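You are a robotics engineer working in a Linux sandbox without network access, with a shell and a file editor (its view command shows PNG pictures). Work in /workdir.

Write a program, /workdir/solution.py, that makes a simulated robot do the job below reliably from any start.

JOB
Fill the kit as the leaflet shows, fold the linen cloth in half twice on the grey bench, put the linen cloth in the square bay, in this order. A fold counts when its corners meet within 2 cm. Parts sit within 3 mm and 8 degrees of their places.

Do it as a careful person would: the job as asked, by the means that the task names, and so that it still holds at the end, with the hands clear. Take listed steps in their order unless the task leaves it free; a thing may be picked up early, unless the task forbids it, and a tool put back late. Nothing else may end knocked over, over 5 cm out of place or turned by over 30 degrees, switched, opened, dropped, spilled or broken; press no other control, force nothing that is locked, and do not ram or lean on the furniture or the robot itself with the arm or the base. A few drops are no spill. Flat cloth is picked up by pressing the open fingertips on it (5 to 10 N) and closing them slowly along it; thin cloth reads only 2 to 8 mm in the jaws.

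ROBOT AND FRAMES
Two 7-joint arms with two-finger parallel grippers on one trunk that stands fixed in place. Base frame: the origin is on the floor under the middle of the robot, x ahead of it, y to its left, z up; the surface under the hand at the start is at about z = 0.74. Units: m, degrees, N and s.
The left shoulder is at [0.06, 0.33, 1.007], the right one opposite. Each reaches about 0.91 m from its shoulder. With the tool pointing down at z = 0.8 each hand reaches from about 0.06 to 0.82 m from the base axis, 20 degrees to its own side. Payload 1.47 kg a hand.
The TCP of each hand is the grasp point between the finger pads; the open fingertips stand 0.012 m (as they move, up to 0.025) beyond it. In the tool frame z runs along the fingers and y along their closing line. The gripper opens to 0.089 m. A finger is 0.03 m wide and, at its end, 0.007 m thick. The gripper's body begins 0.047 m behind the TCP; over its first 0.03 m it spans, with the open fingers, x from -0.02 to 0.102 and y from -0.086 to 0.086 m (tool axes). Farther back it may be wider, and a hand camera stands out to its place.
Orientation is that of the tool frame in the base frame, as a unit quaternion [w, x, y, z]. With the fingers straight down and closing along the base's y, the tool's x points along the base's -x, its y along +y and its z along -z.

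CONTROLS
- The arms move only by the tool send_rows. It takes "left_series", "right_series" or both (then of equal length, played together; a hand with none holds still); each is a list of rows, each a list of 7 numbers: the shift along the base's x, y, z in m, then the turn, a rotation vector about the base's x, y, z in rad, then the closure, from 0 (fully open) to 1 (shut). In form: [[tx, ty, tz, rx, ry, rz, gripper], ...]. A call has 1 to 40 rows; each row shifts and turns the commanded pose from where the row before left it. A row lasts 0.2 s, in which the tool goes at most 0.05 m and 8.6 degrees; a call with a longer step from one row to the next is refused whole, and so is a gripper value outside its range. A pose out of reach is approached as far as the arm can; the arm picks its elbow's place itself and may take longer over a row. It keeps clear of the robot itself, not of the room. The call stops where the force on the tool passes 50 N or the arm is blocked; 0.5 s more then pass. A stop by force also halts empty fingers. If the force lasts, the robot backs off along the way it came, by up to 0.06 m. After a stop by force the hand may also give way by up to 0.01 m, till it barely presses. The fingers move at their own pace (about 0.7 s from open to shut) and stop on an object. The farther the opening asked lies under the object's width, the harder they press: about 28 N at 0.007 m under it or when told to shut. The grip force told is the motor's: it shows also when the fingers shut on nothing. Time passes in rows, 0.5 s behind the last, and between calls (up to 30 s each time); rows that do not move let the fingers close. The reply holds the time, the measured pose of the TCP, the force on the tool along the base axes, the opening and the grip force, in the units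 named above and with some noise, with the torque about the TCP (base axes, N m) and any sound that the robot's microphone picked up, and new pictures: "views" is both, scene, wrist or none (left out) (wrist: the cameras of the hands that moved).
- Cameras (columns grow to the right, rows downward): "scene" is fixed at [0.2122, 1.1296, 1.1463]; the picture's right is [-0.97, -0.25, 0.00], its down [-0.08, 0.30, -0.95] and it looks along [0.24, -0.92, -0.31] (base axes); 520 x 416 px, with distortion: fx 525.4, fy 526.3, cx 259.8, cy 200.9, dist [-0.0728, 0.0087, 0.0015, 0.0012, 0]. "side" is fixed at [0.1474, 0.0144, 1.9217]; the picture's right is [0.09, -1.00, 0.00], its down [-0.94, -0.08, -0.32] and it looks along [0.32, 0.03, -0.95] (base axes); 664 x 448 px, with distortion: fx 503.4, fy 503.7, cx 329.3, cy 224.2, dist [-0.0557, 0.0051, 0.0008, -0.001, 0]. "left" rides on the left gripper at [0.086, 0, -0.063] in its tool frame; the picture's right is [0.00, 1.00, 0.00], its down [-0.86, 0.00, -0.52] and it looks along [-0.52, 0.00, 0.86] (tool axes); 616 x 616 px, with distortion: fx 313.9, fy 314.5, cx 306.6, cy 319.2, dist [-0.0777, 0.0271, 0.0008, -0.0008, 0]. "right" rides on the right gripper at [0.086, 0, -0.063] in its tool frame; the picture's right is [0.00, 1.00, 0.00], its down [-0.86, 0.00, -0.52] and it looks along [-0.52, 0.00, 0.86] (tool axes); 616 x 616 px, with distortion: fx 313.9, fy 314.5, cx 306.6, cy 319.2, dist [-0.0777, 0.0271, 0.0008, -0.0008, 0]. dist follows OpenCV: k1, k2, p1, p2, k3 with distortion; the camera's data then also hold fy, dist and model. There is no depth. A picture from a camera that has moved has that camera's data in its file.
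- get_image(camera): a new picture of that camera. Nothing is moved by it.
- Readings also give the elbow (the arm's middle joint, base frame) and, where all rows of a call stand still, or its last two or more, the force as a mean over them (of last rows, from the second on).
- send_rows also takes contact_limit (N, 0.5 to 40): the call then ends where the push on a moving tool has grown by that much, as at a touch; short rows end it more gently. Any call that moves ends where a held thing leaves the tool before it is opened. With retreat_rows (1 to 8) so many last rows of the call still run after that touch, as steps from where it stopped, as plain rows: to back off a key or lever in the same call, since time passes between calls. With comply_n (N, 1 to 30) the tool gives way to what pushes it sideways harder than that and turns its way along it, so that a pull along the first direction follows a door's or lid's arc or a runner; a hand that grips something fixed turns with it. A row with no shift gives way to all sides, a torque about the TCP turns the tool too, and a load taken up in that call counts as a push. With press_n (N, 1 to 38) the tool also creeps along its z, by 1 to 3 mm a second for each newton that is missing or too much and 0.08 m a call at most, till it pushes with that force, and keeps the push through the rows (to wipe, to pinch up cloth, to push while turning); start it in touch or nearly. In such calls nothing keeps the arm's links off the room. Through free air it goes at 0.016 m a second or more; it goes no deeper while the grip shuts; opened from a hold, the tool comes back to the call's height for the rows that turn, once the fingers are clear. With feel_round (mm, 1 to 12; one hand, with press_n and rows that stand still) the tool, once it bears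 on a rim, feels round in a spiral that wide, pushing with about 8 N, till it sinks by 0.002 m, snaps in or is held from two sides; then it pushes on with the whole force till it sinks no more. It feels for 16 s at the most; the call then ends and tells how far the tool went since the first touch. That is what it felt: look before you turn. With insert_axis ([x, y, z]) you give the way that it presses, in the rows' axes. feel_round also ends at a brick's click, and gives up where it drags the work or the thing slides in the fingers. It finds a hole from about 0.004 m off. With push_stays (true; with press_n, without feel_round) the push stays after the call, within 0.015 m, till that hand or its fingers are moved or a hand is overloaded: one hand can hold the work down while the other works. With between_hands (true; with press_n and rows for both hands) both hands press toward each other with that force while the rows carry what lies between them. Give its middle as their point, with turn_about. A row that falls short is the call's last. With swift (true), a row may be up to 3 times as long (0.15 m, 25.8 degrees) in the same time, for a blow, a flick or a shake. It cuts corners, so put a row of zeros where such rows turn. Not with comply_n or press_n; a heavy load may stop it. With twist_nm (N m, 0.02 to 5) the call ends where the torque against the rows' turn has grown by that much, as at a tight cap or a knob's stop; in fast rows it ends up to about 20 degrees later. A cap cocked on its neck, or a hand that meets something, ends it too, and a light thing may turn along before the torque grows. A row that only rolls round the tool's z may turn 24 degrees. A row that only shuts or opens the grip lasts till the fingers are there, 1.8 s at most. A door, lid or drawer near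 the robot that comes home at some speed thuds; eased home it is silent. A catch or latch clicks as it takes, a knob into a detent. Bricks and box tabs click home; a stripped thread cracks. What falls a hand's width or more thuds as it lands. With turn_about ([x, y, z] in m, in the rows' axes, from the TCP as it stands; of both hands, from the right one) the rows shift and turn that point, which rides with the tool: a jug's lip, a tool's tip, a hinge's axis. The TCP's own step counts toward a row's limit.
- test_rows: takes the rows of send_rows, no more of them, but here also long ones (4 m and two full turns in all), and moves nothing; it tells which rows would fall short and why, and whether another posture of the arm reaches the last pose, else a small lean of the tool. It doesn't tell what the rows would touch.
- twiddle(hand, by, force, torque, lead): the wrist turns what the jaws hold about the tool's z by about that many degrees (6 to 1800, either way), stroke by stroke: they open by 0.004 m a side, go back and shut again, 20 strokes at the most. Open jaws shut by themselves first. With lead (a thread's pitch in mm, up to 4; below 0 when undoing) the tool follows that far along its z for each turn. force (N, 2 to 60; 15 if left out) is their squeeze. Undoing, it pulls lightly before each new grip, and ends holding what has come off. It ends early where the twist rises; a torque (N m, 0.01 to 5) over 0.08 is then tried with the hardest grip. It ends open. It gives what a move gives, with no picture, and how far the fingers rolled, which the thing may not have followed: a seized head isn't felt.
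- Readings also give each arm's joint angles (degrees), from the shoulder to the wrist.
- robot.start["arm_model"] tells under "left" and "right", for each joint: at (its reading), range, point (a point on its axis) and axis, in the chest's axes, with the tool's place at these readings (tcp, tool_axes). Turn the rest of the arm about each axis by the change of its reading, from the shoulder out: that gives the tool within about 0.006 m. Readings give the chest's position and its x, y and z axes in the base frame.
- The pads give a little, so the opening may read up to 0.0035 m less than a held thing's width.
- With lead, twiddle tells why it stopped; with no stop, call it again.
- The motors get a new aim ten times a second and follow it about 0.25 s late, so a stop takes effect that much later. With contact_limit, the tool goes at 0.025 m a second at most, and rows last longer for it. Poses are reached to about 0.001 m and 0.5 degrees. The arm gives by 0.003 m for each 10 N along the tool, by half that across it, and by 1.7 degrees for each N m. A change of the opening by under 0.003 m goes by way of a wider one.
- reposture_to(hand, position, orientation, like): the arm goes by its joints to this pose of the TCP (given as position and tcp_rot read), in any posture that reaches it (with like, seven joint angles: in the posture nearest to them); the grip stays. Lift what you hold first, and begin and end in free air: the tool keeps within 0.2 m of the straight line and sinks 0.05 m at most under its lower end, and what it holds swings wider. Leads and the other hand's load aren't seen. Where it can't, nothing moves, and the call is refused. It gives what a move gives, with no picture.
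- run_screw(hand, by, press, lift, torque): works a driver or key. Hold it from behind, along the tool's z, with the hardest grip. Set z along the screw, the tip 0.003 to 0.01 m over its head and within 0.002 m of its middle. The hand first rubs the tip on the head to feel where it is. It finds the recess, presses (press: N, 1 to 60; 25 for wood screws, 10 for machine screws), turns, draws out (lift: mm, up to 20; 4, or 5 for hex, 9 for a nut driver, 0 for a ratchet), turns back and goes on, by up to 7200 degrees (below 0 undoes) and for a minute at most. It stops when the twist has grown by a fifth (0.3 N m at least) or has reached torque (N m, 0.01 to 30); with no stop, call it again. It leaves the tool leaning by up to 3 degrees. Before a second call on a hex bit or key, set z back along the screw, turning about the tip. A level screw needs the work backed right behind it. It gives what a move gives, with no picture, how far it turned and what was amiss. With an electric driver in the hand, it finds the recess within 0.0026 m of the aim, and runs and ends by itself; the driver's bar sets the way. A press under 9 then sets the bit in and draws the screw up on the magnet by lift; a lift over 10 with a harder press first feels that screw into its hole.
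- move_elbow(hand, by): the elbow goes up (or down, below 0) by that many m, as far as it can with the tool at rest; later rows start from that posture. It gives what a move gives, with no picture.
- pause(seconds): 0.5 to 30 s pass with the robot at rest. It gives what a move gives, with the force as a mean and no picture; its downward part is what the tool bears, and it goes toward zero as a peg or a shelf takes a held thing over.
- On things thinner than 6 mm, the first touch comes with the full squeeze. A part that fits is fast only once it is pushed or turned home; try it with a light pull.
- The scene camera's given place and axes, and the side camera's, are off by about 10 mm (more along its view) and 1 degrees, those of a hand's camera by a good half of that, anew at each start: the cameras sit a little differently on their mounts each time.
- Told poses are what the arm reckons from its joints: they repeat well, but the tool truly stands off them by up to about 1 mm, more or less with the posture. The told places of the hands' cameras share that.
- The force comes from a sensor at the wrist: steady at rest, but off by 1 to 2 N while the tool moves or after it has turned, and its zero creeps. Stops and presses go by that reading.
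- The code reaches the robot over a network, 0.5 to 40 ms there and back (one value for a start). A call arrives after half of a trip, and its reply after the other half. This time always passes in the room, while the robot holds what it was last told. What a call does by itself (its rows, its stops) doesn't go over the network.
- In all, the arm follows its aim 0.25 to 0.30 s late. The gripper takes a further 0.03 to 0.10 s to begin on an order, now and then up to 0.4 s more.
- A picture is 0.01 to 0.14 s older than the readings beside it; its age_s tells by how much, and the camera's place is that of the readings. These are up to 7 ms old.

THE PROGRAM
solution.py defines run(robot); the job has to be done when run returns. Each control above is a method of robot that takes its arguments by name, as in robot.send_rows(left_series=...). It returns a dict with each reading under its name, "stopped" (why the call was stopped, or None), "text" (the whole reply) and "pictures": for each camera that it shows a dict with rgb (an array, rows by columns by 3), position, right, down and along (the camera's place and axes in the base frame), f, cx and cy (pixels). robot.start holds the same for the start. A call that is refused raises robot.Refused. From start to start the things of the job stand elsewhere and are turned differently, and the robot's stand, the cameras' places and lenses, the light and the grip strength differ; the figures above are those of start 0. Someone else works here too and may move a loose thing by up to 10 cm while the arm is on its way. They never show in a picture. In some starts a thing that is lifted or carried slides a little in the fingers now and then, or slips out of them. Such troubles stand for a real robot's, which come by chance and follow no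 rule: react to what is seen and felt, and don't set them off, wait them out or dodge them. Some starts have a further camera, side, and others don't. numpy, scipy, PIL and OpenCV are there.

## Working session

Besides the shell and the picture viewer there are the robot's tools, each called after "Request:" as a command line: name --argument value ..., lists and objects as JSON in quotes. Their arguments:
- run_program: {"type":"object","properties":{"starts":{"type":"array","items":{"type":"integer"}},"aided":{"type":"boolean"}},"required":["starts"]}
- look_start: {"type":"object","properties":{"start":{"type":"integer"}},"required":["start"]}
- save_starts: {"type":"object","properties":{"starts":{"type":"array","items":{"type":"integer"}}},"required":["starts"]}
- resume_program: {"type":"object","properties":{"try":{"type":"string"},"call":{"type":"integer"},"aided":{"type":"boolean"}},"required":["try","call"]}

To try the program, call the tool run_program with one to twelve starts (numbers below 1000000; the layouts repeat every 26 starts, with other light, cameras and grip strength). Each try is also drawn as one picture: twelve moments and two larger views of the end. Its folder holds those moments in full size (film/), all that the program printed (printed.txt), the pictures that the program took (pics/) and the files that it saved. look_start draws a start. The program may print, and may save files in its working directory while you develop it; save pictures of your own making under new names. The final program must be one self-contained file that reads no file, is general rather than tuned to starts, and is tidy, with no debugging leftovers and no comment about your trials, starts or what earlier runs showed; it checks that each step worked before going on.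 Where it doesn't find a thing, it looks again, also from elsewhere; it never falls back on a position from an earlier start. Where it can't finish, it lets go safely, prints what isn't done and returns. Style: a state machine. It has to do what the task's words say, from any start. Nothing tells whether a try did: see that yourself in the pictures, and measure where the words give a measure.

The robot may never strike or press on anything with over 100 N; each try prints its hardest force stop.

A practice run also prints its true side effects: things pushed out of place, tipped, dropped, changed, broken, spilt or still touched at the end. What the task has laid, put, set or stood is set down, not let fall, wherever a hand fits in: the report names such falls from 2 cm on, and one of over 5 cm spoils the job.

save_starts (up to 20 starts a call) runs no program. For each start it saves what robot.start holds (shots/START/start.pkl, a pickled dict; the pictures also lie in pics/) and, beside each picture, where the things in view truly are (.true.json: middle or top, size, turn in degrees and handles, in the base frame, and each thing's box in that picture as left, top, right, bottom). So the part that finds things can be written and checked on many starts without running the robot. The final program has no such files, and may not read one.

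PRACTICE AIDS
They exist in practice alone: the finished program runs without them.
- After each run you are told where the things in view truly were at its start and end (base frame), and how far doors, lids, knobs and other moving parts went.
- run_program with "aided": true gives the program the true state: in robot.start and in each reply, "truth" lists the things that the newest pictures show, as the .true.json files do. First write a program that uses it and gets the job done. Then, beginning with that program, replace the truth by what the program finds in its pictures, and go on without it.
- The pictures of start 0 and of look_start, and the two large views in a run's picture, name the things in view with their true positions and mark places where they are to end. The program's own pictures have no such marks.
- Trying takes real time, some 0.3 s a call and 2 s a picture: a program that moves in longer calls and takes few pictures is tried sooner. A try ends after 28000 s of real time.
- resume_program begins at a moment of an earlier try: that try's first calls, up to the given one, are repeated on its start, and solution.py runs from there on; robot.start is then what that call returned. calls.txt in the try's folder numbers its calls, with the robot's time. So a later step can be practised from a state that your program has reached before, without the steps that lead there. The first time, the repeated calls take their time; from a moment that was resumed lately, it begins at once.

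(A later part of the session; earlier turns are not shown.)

View /workdir/v/a.png

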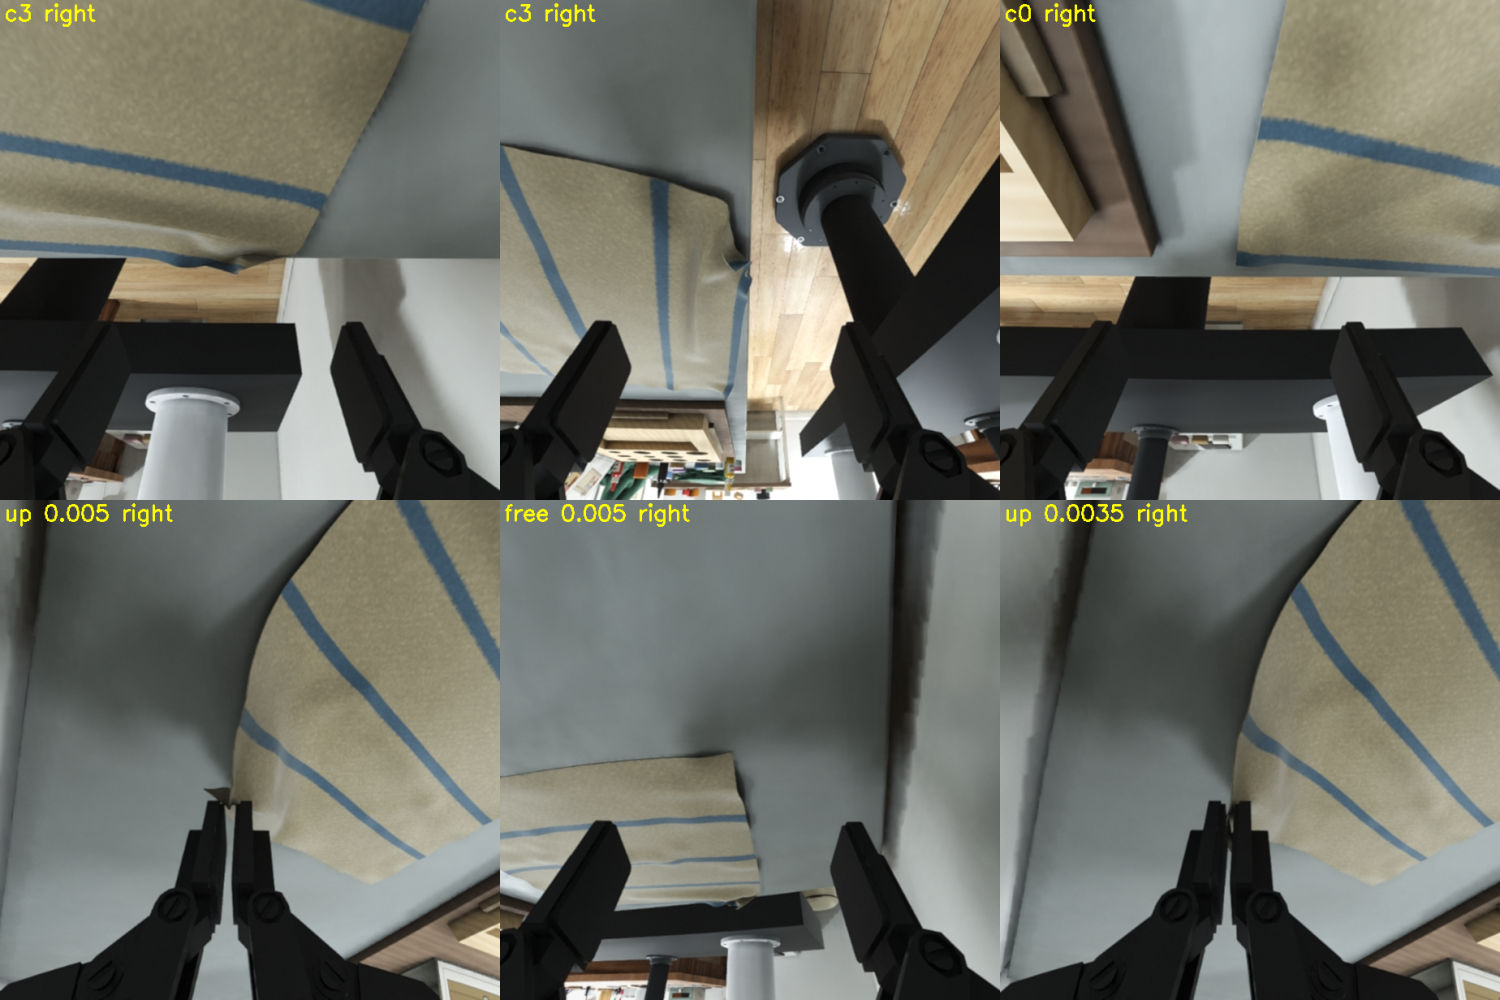

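```bash
cd /workdir && ls && ls src dev runs | head -100 && wc -l src/*.py && cat src/a_base.py src/b_motion.py
```

```text
__pycache__
crop.py
dev
last.sh
mk.sh
mont.py
off.py
pics
py
runs
sheet.py
shots
show
solution.py
src
start0
stats.py
v
dev:
arm.py
cl0.py
cl1.py
devlib.py
e1.py
e10.py
e2.py
e3.py
e4.py
e5.py
e6.py
e7.py
e8.py
e9.py
f1.py
f2.py
k1.py
k2.py
kin.py
lib0.py
n1.py
s1.py
s2.py
t_col.py
t_parts.py
t_plan.py

runs:
003_start0
004_start0
005_start0
006_start0
007_start0
008_start0
009_start0
010_start0
011_start0
012_start0
013_start18
013_start2
013_start5
014_start22
015_start22
016_start2
016_start22
016_start5
017_start1
017_start14
017_start18
017_start21
017_start24
017_start25
018_start0
019_start0
020_start0
020_start1
020_start14
020_start18
020_start2
020_start5
021_start1
021_start14
021_start18
021_start2
021_start25
021_start31
022_start0
023_start0

src:
a_base.py
b_motion.py
c_camera.py
d_kit.py
e_parts.py
f_plan.py
g_filler.py
z_job.py
   87 src/a_base.py
  255 src/b_motion.py
  107 src/c_camera.py
  230 src/d_kit.py
  241 src/e_parts.py
  173 src/f_plan.py
  181 src/g_filler.py
  124 src/z_job.py
 1398 total
"""Fill the class kit, fold the linen cloth twice and lay it in the square bay.

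The job runs as a state machine (class Job, at the end).  Everything is found
with the two hand cameras, which are first calibrated on the kit's pockets.
Lengths are in metres and angles in degrees unless a name says otherwise.
"""
import itertools
from collections import Counter
from dataclasses import dataclass, replace
from enum import Enum, auto
from functools import cached_property, lru_cache

import cv2
import numpy as np
from scipy import ndimage
from scipy.optimize import least_squares
from scipy.spatial.transform import Rotation


class Trouble(Exception):
    """A step did not work; the state machine decides what follows."""


# --------------------------------------------------------------------------
# Geometry
# --------------------------------------------------------------------------

UP = np.array([0.0, 0.0, 1.0])
TOOL_DOWN = np.diag([-1.0, 1.0, -1.0])


def vec(*parts):
    return np.hstack(parts).astype(float)


def norm(v):
    return np.linalg.norm(v, axis=-1)


def unit(v):
    v = np.asarray(v, float)
    return v / np.maximum(norm(v), 1e-12)[..., None]


def wrap(angle):
    return (angle + 180.0) % 360.0 - 180.0


def bearing(v):
    return np.degrees(np.arctan2(v[1], v[0]))


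def heading(angle):
    return np.array([np.cos(np.radians(angle)), np.sin(np.radians(angle)), 0.0])


def angle_between(a, b):
    return np.degrees(np.arccos(np.clip(unit(a) @ unit(b), -1.0, 1.0)))


def turn(axis, angle):
    return from_rotvec(unit(axis) * np.radians(angle))


def from_rotvec(v):
    return cv2.Rodrigues(np.asarray(v, float))[0]


def to_rotvec(matrix):
    return Rotation.from_matrix(matrix).as_rotvec()


def swing(a, b):
    """Rotation vector of the least turn that takes direction a to direction b."""
    return unit(np.cross(a, b)) * np.radians(angle_between(a, b))


def tool_frame(yaw, lean=0.0):
    """Fingers down with the camera toward -heading(yaw); lean tips them under the camera."""
    return turn(UP, yaw) @ turn([0, 1, 0], lean) @ TOOL_DOWN


def yaw_and_swing(frame):
    tip = swing(-UP, frame[:, 2])
    return bearing(-(from_rotvec(-tip) @ frame)[:, 0]), tip


# --------------------------------------------------------------------------
# Arms
# --------------------------------------------------------------------------

FULL_OPENING = 0.0887
TIP_BEYOND_TCP = 0.025
WRIST_BEHIND_TCP = 0.247
WRIST_OFFSET = 0.076
WRIST_RANGE = (0.165, 0.640)
ROW_SHIFT = 0.04
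ROW_TURN = 8.0
ROWS_PER_CALL = 40


def closure_for(opening):
    return float(np.clip(1.0 - opening / FULL_OPENING, 0.0, 1.0))


def tip_beyond(opening):
    """The fingers swing: the wider they stand, the less they reach beyond the TCP."""
    return TIP_BEYOND_TCP - 9.3 * (opening / 2 - 0.007) ** 2


def gripper_boxes(opening):
    """The gripper as boxes in the tool frame, each as its low and its high corner."""
    half, tip = opening / 2, tip_beyond(opening)
    finger = [((-0.0155, half, tip - 0.010), (0.0155, half + 0.0075, tip)),
              ((-0.0160, half, tip - 0.050), (0.0160, half + 0.0135, tip - 0.010)),
              ((-0.0160, half, tip - 0.058), (0.0160, half + 0.0300, tip - 0.044)),
              ((-0.0160, half, tip - 0.100), (0.0160, half + 0.0500, tip - 0.056))]
    mirrored = [((low[0], -high[1], low[2]), (high[0], -low[1], high[2])) for low, high in finger]
    body = [((-0.024, -0.052, -0.080), (0.024, 0.052, -0.046)),
            ((-0.057, -0.052, -0.250), (0.060, 0.052, -0.078)),
            ((0.060, -0.026, -0.120), (0.106, 0.026, -0.060))]
    return np.array(finger + mirrored + body)


class Chain:
    """An arm's joints, from the model that the robot tells at the start."""

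    def __init__(self, model, chest):
        self.rest = vec(model["at"])
        self.points = np.array(model["point"]) + vec(chest)
        self.axes = unit(model["axis"])
        self.limits = np.array(model["range"]).T
        self.tcp, self.frame = vec(model["tcp"]) + vec(chest), np.array(model["tool_axes"]).T

    def pose(self, angles):
        """Place and frame of the tool, and point and axis of each joint."""
        frame, shift, points, axes = np.eye(3), np.zeros(3), [], []
        for point, axis, angle in zip(self.points, self.axes, angles - self.rest):
            points.append(frame @ point + shift)
            axes.append(frame @ axis)
            frame = frame @ turn(axis, angle)
            shift = points[-1] - frame @ point
        return frame @ self.tcp + shift, frame @ self.frame, np.array(points), np.array(axes)

    def solve(self, position, frame, angles, free=np.ones(7)):
        """Joint angles for a pose, found from the given ones; None if there are none."""
        for _ in range(60):
            at, turned, points, axes = self.pose(angles)
            error = vec(position - at, 0.3 * to_rotvec(frame @ turned.T))
            if norm(error) < 1e-3:
                return angles
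            jacobian = np.vstack([np.cross(axes, at - points).T, 0.3 * axes.T]) * free
            step = jacobian.T @ np.linalg.solve(jacobian @ jacobian.T + 1e-4 * np.eye(6), error)
            angles = np.clip(angles + np.degrees(step) * min(1.0, 0.3 / (abs(step).max() + 1e-9)), *self.limits)
        return None

    def elbow(self, angles):
        return self.pose(angles)[2][2]


@dataclass
class Way:
    """A waypoint; what is left out stays as it is."""
    position: np.ndarray = None
    frame: np.ndarray = None
    closure: float = None
    step: float = ROW_SHIFT
    rows: int = 1


class Hand:
    """One arm with its gripper and camera; keeps track of the commanded pose."""

    def __init__(self, rig, side):
        self.rig, self.side = rig, side
        model = rig.state["arm_model"][side]
        self.chain = Chain(model, rig.state["chest position"])
        self.shoulder = self.chain.points[0]
        self.mirror = np.sign(self.chain.axes[0, 2])
        self.closure = closure_for(self.opening)
        self.mount_error, self.colour_cast = np.zeros(6), np.zeros(2)
        self.resync()

    def reading(self, name):
        return np.array(self.rig.state[f"{self.side}_{name}"], float)

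    @property
    def opening(self):
        return float(self.reading("opening"))

    @property
    def force(self):
        return self.reading("contact_force")

    def measured(self):
        w, x, y, z = self.reading("tcp_rot")
        return self.reading("position"), Rotation.from_quat([x, y, z, w]).as_matrix()

    def resync(self):
        self.position, self.frame = self.measured()

    def azimuth(self, position, frame):
        return bearing(position - WRIST_BEHIND_TCP * frame[:, 2] - self.shoulder)

    def roll(self, position, frame):
        """How far a pose turns the last joint from the middle of its range."""
        return wrap(yaw_and_swing(frame)[0] - self.azimuth(position, frame) - 180.0)

    def reach_margin(self, position, frame):
        """Distance by which a pose lies inside the arm's range."""
        along = frame[:, 2]
        arm = position - WRIST_BEHIND_TCP * along - self.shoulder
        ahead = arm @ along
        span = np.hypot(ahead, norm(arm - ahead * along) - WRIST_OFFSET)
        return min(span - WRIST_RANGE[0], WRIST_RANGE[1] - span)

    def can_take(self, position, frame, margin=0.0):
        return self.reach_margin(position, frame) > margin and abs(self.roll(position, frame)) < 155.0

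    def legs(self, ways):
        """Start and end of each leg, with yaws unwound so that the last joint stays in range."""
        yaw, tip = yaw_and_swing(self.frame)
        middle = self.azimuth(self.position, self.frame) - 180.0
        guess = middle - self.mirror * self.reading("joint angles")[6]
        here = vec(self.position, guess + wrap(yaw - guess), tip, self.closure)
        frame, legs = self.frame, []
        for way in ways:
            there = here.copy()
            if way.position is not None:
                there[:3] = way.position
            if way.frame is not None:
                frame = way.frame
                yaw, there[4:7] = yaw_and_swing(frame)
                middle += wrap(self.azimuth(there[:3], frame) - 180.0 - middle)
                there[3] = middle + wrap(yaw - middle)
            if way.closure is not None:
                there[7] = way.closure
            turned = abs(there[3] - here[3]) + np.degrees(norm(there[4:7] - here[4:7]))
            count = max(way.rows, norm(there[:3] - here[:3]) / way.step, turned / ROW_TURN)
            legs.append((here, there, int(np.ceil(count - 1e-6))))
            here = there
        return legs

    def rows(self, legs):
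        """Rows for send_rows, each with the commanded pose it leads to."""
        position, frame, rows = self.position, self.frame, []
        for here, there, count in legs:
            for share in np.arange(1, count + 1) / count:
                at = here + (there - here) * share
                new_frame = from_rotvec(at[4:7]) @ tool_frame(at[3])
                row = vec(at[:3] - position, to_rotvec(new_frame @ frame.T), np.clip(at[7], 0.0, 1.0))
                position, frame = at[:3], new_frame
                rows.append((row.tolist(), position, frame))
        return rows

    def move(self, *ways, **options):
        return self.rig.play({self: self.rows(self.legs(ways))}, **options)

    def easy_posture(self, position, frame):
        """Joint angles for a pose, with the elbow high and not outside the shoulder."""
        def awkwardness(angles):
            elbow = self.chain.elbow(angles) - self.shoulder
            return 4.0 * max(0.0, -self.mirror * elbow[1]) + abs(angles[2]) / 1000.0

        azimuth, roll = self.azimuth(position, frame), self.roll(position, frame)
        postures = []
        for twist in (0.0, -20.0, 20.0, -40.0, 40.0):
            guess = vec(self.mirror * azimuth - twist, 0, twist, 90, 0, 80, -self.mirror * roll)
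            postures.append(self.chain.solve(position, frame, guess, free=vec(1, 1, 0, 1, 1, 1, 1)))
        return min((angles for angles in postures if angles is not None), key=awkwardness, default=None)

    def travel(self, way):
        """A long move through free air that ends in an easy posture."""
        angles = self.easy_posture(way.position, way.frame)
        if angles is None:
            raise Trouble("a pose was out of reach")
        x, y, z, w = Rotation.from_matrix(way.frame).as_quat()
        try:
            reply = self.rig.note(self.rig.robot.reposture_to(
                hand=self.side, position=way.position.tolist(), orientation=[w, x, y, z], like=angles.tolist()))
        except self.rig.robot.Refused as refusal:
            raise Trouble(f"move refused: {refusal}") from None
        self.resync()
        if reply["stopped"]:
            raise Trouble(reply["stopped"])

    def feasible(self, *ways):
        rows = [row for row, _, _ in self.rows(self.legs(ways))][:ROWS_PER_CALL]
        reply = self.rig.robot.test_rows(**{f"{self.side}_series": rows})
        return "would fall short" not in reply["text"]

    def look(self):
        self.rig.wait(0.5)
        reply = self.rig.note(self.rig.robot.get_image(camera=self.side))
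        return View(reply["pictures"][self.side], self)


class Rig:
    """The robot with its latest readings."""

    def __init__(self, robot):
        self.robot = robot
        self.state = dict(robot.start)
        self.left, self.right = Hand(self, "left"), Hand(self, "right")

    def note(self, reply):
        self.state.update(reply)
        return reply

    def wait(self, seconds):
        self.note(self.robot.pause(seconds=seconds))

    def together(self, left_ways, right_ways, **options):
        """Move both hands so that they pass their waypoints at the same moments."""
        left, right = self.left.legs(left_ways), self.right.legs(right_ways)
        counts = [max(a[2], b[2]) for a, b in zip(left, right)]
        plans = {hand: hand.rows([(leg[0], leg[1], n) for leg, n in zip(legs, counts)])
                 for hand, legs in ((self.left, left), (self.right, right))}
        return self.play(plans, **options)

    def play(self, plans, **options):
        """Send the rows.  True where a touch that was asked for ended the move."""
        for first in range(0, len(next(iter(plans.values()))), ROWS_PER_CALL):
            part = {hand: rows[first:first + ROWS_PER_CALL] for hand, rows in plans.items()}
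            series = {f"{hand.side}_series": [row[0] for row in rows] for hand, rows in part.items()}
            try:
                reply = self.note(self.robot.send_rows(views="none", **series, **options))
            except self.robot.Refused as refusal:
                raise Trouble(f"move refused: {refusal}") from None
            short = "out of reach" in reply["text"]
            for hand, rows in part.items():
                row, hand.position, hand.frame = rows[-1]
                hand.closure = row[6]
                if reply["stopped"] or short or "press_n" in options:
                    hand.resync()
            if reply["stopped"] and ("as much as was asked" in reply["stopped"] or "feel_round" in options):
                return True
            if reply["stopped"] or short:
                raise Trouble(reply["stopped"] or "a pose was out of reach")
        return False
```

```bash
cd /workdir && cat src/c_camera.py src/d_kit.py
```

```text
# --------------------------------------------------------------------------
# Cameras
# --------------------------------------------------------------------------

CAMERA_PLACE = np.array([0.086, 0.0, -0.063])
CAMERA_SLANT = 31.0


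def viewpoint(target, distance, yaw, slant=0.0):
    """Waypoint from which the hand camera looks at target, slant degrees off the vertical."""
    frame = tool_frame(yaw, CAMERA_SLANT - slant)
    sight = turn(UP, yaw) @ turn([0, 1, 0], -slant) @ -UP
    return Way(target - distance * sight - frame @ CAMERA_PLACE, frame)


class View:
    """A picture from a hand camera, placed with that hand's calibration."""

    def __init__(self, picture, hand):
        self.rgb = np.ascontiguousarray(picture["rgb"][:, :, :3])
        self.hand = hand
        self.tool_position, self.tool_frame = hand.measured()
        self.opening = hand.opening
        self.told_place = vec(picture["position"])
        axes = np.array([picture["right"], picture["down"], picture["along"]], float).T
        self.told_axes = Rotation.from_matrix(axes).as_matrix()
        self.focal = vec(picture["f"], picture.get("fy", picture["f"]))
        self.centre = vec(picture["cx"], picture["cy"])
        self.distortion = vec(picture.get("dist", np.zeros(5)))
        self.calibrate(hand.mount_error)

    def calibrate(self, error):
        self.place = self.told_place + self.told_axes @ error[:3]
        self.axes = self.told_axes @ from_rotvec(error[3:6])

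    def project(self, points):
        local = (np.asarray(points) - self.place) @ self.axes
        depth = np.maximum(local[..., 2], 1e-3)
        x, y = np.clip(local[..., 0] / depth, -3, 3), np.clip(local[..., 1] / depth, -3, 3)
        k1, k2, p1, p2, k3 = self.distortion
        square = np.minimum(x * x + y * y, 2.5)
        radial = 1 + square * (k1 + square * (k2 + square * k3))
        bent = np.stack([x * radial + 2 * p1 * x * y + p2 * (square + 2 * x * x),
                         y * radial + p1 * (square + 2 * y * y) + 2 * p2 * x * y], -1)
        return bent * self.focal + self.centre

    def rays(self, pixels):
        pixels = np.asarray(pixels, float)
        matrix = np.array([[self.focal[0], 0, self.centre[0]], [0, self.focal[1], self.centre[1]], [0, 0, 1]])
        flat = cv2.undistortPoints(pixels.reshape(-1, 1, 2), matrix, self.distortion).reshape(-1, 2)
        local = np.column_stack([flat, np.ones(len(flat))])
        return unit(local @ self.axes.T).reshape(*pixels.shape[:-1], 3)

    def on_level(self, pixels, z):
        rays = self.rays(pixels)
        return self.place + rays * ((z - self.place[2]) / np.minimum(rays[..., 2], -1e-3))[..., None]

    @cached_property
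    def clear(self):
        """1 where the picture shows the room, 0 on its border and on the hand's own gripper."""
        mask = np.zeros(self.rgb.shape[:2], np.float32)
        mask[4:-4, 4:-4] = 1.0
        for box in gripper_boxes(self.opening)[:-2]:
            corners = np.array(list(itertools.product(*(box + [[-0.001], [0.001]]).T)))
            corners[:, 2] = np.maximum(corners[:, 2], -0.07)
            pixels = self.project(self.tool_position + corners @ self.tool_frame.T)
            cv2.fillConvexPoly(mask, cv2.convexHull(pixels.astype(np.int32)), 0.0)
        return mask

    @cached_property
    def smooth(self):
        return blur(self.rgb.astype(np.float32), 0.7)

    @cached_property
    def tones(self):
        """The picture in tones(), less the colour cast and its general brightness."""
        picture = tones(self.smooth)
        level = np.percentile(picture[::4, ::4, 0][self.clear[::4, ::4] > 0], 65)
        return picture - np.float32([level, *self.hand.colour_cast])

    def sample(self, image, points):
        return sample(image, self.project(points))


def tones(rgb):
    """Brightness and two colour axes, in which a colour cast is a mere offset."""
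    red, green, blue = np.moveaxis(np.log(np.asarray(rgb, np.float32) + 12.0), -1, 0)
    return np.stack([(red + green + blue) / 3.0, 2.0 * (red - green), 2.0 * (blue - green)], -1)


def ramp(values, zero_at, one_at):
    return np.clip((values - zero_at) / (one_at - zero_at), 0.0, 1.0)


def blur(image, sigma):
    return cv2.GaussianBlur(image, (0, 0), sigma)


def sample(image, pixels):
    """Bilinear values at (column, row) places; zero outside the image."""
    flat = np.asarray(pixels, np.float32).reshape(-1, 2)
    padded = np.zeros((-(-len(flat) // 1024), 1024, 2), np.float32)
    padded.reshape(-1, 2)[:len(flat)] = flat
    values = cv2.remap(image, padded, None, cv2.INTER_LINEAR)
    return values.reshape(-1, *image.shape[2:])[:len(flat)].reshape(*np.shape(pixels)[:-1], *image.shape[2:])


# --------------------------------------------------------------------------
# The kit, its parts and the bench around it
# --------------------------------------------------------------------------
# Places are in the kit's frame: origin under its middle, x away from the robot.

BENCH_Z = 0.740
BOARD_Z = 0.752
FLOOR_Z = 0.757
SEAT_Z = 0.760
RAIL_Z = 0.760
RIM_Z = 0.772
BENCH_FRONT = -0.167
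LEAFLET_X = (0.186, 0.339)
LEAFLET_Y = (-0.112, 0.308)
LEAFLET_TOP = 1.017
BOARD_X = (-0.147, 0.383)
BOARD_Y = (-0.197, 0.393)
KIT_X, KIT_Y = (-0.118, 0.118), (-0.178, 0.178)
BAY_X, BAY_Y = (-0.087, 0.087), (-0.170, 0.004)
BAY_MIDDLE = (0.0, -0.083)
RAIL_X = (-0.065, 0.065)
WOOD = (215, 185, 135)
WOOD_HUE = (0.24, -0.48)
OWN, PALE, EITHER = range(3)


@dataclass(frozen=True)
class Shape:
    """A turned part, in mm from its foot."""
    bands: tuple  # lower height and radius, upper height and radius, finish
    discs: tuple  # height, radius and finish of circles that show from above
    spot: float  # height of the middle of its coloured bulk
    holds: tuple  # where to grip: height on the part, and how far behind the fingertips; the best first
    pocket_mm: float

    @property
    def height(self):
        return self.bands[-1][2] / 1000.0

    @property
    def radius(self):
        return max(band[3] for band in self.bands) / 1000.0


JAR = Shape(((0, 16, 19, 16, PALE), (19, 17, 29, 17, OWN)), ((29, 17, OWN),), 25, ((24, 7), (26, 5)), 17.5)
MOULD = Shape(((0, 22, 22, 22, OWN),), ((22, 22, OWN), (22, 15, OWN)), 18, ((20, 3.5),), 22.5)
BEAKER = Shape(((0, 16.5, 40, 17.3, OWN),), ((40, 17.3, OWN), (40, 14.3, OWN)), 26, ((30, 11), (32, 7), (26, 5)), 17.5)
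TINT = Shape(((0, 11.3, 40, 11.3, EITHER), (45, 8, 55, 8, PALE), (55, 5, 70, 2.8, OWN)), (), 32, ((31, 11), (34, 6)), 12)
GLOSS = Shape(((0, 12, 43, 12, OWN), (43, 8.8, 78, 8.8, PALE)), ((78, 8.8, PALE),), 24, ((34, 11), (37, 6)), 12.5)
RESIN = Shape(((0, 13.8, 52, 13.8, OWN), (57, 10, 70, 10, OWN), (70, 6.5, 94, 2, OWN)), (), 36, ((41, 11), (45, 6)), 14.5)


@dataclass(frozen=True)
class Part:
    name: str
    shape: Shape
    hue: object  # two colour axes as in tones(), or "black" or "white"
    row: int
    column: int
    mark: tuple  # colour of its pocket's floor

    @property
    def pocket(self):
        return 0.081 - 0.054 * self.row, 0.1445 - 0.054 * self.column

    @property
    def pocket_radius(self):
        return self.shape.pocket_mm / 1000.0

    @property
    def sunk(self):
        """The part as much as shows of it in its pocket."""
        lowest = (1000.0 * (RIM_Z - SEAT_Z), *self.shape.bands[0][1:])
        return replace(self, shape=replace(self.shape, bands=(lowest, *self.shape.bands[1:])))


LEAFLET = (
    Part("yellow tint bottle", TINT, (0.44, -2.6), 0, 2, (170, 130, 30)),
    Part("small resin bottle", RESIN, "black", 0, 1, (45, 38, 38)),
    Part("red tint bottle", TINT, (2.35, -0.26), 0, 0, (145, 35, 32)),
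    Part("blue gel jar", JAR, (-0.62, 0.40), 1, 2, (85, 125, 165)),
    Part("gloss bottle", GLOSS, (-0.8, -0.28), 1, 1, (45, 105, 95)),
    Part("purple gel jar", JAR, (0.60, 0.92), 1, 0, (120, 75, 145)),
    Part("green gel jar", JAR, (-0.39, -0.95), 2, 2, (100, 130, 65)),
    Part("beige gel jar", JAR, (0.24, -0.48), 2, 1, (160, 130, 90)),
    Part("pink gel jar", JAR, (0.77, 0.21), 2, 0, (180, 95, 110)),
    Part("ring mould", MOULD, "white", 3, 2, (160, 150, 140)),
    Part("mixing beaker", BEAKER, (1.45, -1.85), 3, 0, (160, 85, 35)),
)


@dataclass
class Kit:
    """Where the kit stands."""
    middle: np.ndarray
    yaw: float

    def to_base(self, points):
        return np.asarray(points, float) @ turn(UP, self.yaw).T + vec(self.middle, 0.0)

    def from_base(self, points):
        return (np.asarray(points, float) - vec(self.middle, 0.0)) @ turn(UP, self.yaw)

    def at(self, x, y, z):
        return self.to_base(vec(x, y, z))

    def may_hold_parts(self, points, on_kit):
        """Whether the points lie over the bench, and off the leaflet's stand and, if asked, the kit."""
        x, y, _ = np.moveaxis(self.from_base(points), -1, 0)
        under_leaflet = (x > LEAFLET_X[0]) & (y > LEAFLET_Y[0]) & (y < LEAFLET_Y[1])
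        return (x > BENCH_FRONT - 0.007) & ~under_leaflet & (on_kit | (self.surface(points) <= BOARD_Z))

    def surface(self, points, margin=0.0):
        """Height of what is under the points, with each step moved outward by margin."""
        x, y, _ = np.moveaxis(self.from_base(points), -1, 0)

        def within(xs, ys, grown):
            return (x > xs[0] - grown) & (x < xs[1] + grown) & (y > ys[0] - grown) & (y < ys[1] + grown)

        return np.select([within(BAY_X, BAY_Y, -margin), within(KIT_X, KIT_Y, margin),
                          within(RAIL_X, KIT_Y, margin + 0.008), within(BOARD_X, BOARD_Y, margin)],
                         [FLOOR_Z, RIM_Z, RAIL_Z, BOARD_Z], BENCH_Z)


def level_grid(xs, ys, z):
    """Points of a level, laid out like an image with x along its rows' index."""
    x, y = np.meshgrid(xs, ys, indexing="ij")
    return np.stack([x, y, np.full_like(x, z)], -1)


def circle(count):
    angles = np.arange(count) * 2 * np.pi / count
    return np.column_stack([np.cos(angles), np.sin(angles), np.zeros(count)])


def match_pockets(view, parts, around, radius):
    """Best match of the pockets' pattern near a place: its score, the kit and the level it seems to be at."""
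    cell, middle = 0.002, vec(0.0, 0.09, 0.0)
    model = level_grid(np.arange(-52, 53) * cell, np.arange(-39, 40) * cell, 0.0)
    steps = np.arange(-radius - 0.11, radius + 0.11, cell)
    picture, best = tones(view.rgb), (-1.0, None, None)
    for level in RIM_Z + np.arange(-0.015, 0.016, 0.006):
        ground = level_grid(around[0] + steps, around[1] + steps, level)
        flat = view.sample(picture, ground)
        for yaw in range(-12, 13, 4):
            points = model @ turn(UP, yaw) + middle
            pattern = np.full(model.shape, WOOD, np.float32)
            for part in parts:
                pattern[norm(points[..., :2] - part.pocket) < part.pocket_radius] = part.mark
            scores = cv2.matchTemplate(flat, tones(pattern), cv2.TM_CCOEFF_NORMED)
            _, score, _, (column, row) = cv2.minMaxLoc(scores)
            if score > best[0]:
                best = score, Kit((ground[row + 52, column + 39] - turn(UP, yaw) @ middle)[:2], yaw), level
    return best


def rim_pixels(view, parts, kit, level, reach):
    """Where the pockets' rims show: the pixels, and for each its pocket as x, y and radius."""
    outward, offsets = circle(32), np.arange(-reach, reach + 1e-6, 0.0002)
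    pixels, pockets = [], []
    for part in parts:
        centre = vec(part.pocket, level)
        spokes = kit.to_base(centre + outward[:, None] * (part.pocket_radius + offsets)[:, None])
        profiles = view.sample(view.smooth, spokes)
        rise = np.gradient(profiles @ vec(0.5, 0.5, 0.0), axis=1)
        for spoke, slope, profile in zip(spokes, rise, profiles):
            peaks = [i for i in range(1, len(slope) - 1)
                     if slope[i - 1] <= slope[i] > slope[i + 1] and slope[i] > max(1.5, 0.4 * slope.max())]
            if peaks and profile[-1, 0] > 50:
                near = np.clip(slope - 0.6 * slope[peaks[-1]], 0, None) * (abs(np.arange(len(slope)) - peaks[-1]) < 5)
                pixels.append(view.project(near @ spoke / near.sum()))
                pockets.append(vec(part.pocket, part.pocket_radius))
    return np.reshape(pixels, (-1, 2)), np.reshape(pockets, (-1, 3))


def rim_misses(view, kit, pixels, pockets):
    return norm(kit.from_base(view.on_level(pixels, RIM_Z))[:, :2] - pockets[:, :2]) - pockets[:, 2]


def colour_cast(views, kit):
    """What the light and the camera add to the two colour axes, as the kit's wood tells."""
    wood = kit.to_base(level_grid([-0.054, 0.0, 0.054], np.arange(0.02, 0.16, 0.01), RIM_Z)).reshape(-1, 3)
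    return np.median(np.vstack([tones(view.sample(view.rgb, wood)) for view in views]), 0)[1:] - WOOD_HUE


def calibrate(views, around):
    """Fit the kit's place and the camera's mounting error to pictures of the empty pockets."""
    def apply(values):
        for view in views:
            view.calibrate(values[3:])
        return Kit(values[:2], np.degrees(values[2]))

    def misses(values):
        kit = apply(values)
        return 1000.0 * vec(*[rim_misses(view, kit, *rim) for view, rim in zip(views, rims)], values[3:] / 100.0)

    rims = []
    for view in views:
        score, kit, level = match_pockets(view, LEAFLET, around, 0.03)
        if score < 0.55:
            raise Trouble("the kit's pockets do not show")
        rims.append(rim_pixels(view, LEAFLET, kit, level, 0.005))
    values = vec(kit.middle, np.radians(kit.yaw), np.zeros(6))
    for reach in (0.002, 0.002, None):
        values = least_squares(misses, values, loss="soft_l1", f_scale=0.2, x_scale=0.001).x
        kit = apply(values)
        if reach:
            rims = [rim_pixels(view, LEAFLET, kit, RIM_Z, reach) for view in views]
    if np.median(abs(misses(values))) > 0.5:
        raise Trouble("the pictures of the kit do not agree")
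    return apply(values), values[3:]


def pocket_shift(view, parts, kit, hidden):
    """By how much empty pockets stand off their reckoned places; points behind hidden ones are left out."""
    pixels, pockets = rim_pixels(view, parts, kit, RIM_Z, 0.0025)
    mask = view.clear.copy()
    for points in hidden:
        cv2.fillConvexPoly(mask, cv2.convexHull(view.project(points).astype(np.int32)), 0.0)
    shown = sample(cv2.erode(mask, np.ones((9, 9))), pixels) > 0.99
    if shown.sum() < 14:
        return np.zeros(3)

    def misses(shift):
        points = kit.from_base(view.on_level(pixels[shown], RIM_Z + shift[2]) - shift)
        return 1000.0 * vec(norm(points[:, :2] - pockets[shown, :2]) - pockets[shown, 2], shift * (0.2, 0.2, 0.5))

    return least_squares(misses, np.zeros(3), loss="cauchy", f_scale=0.3, x_scale=0.001).x
```

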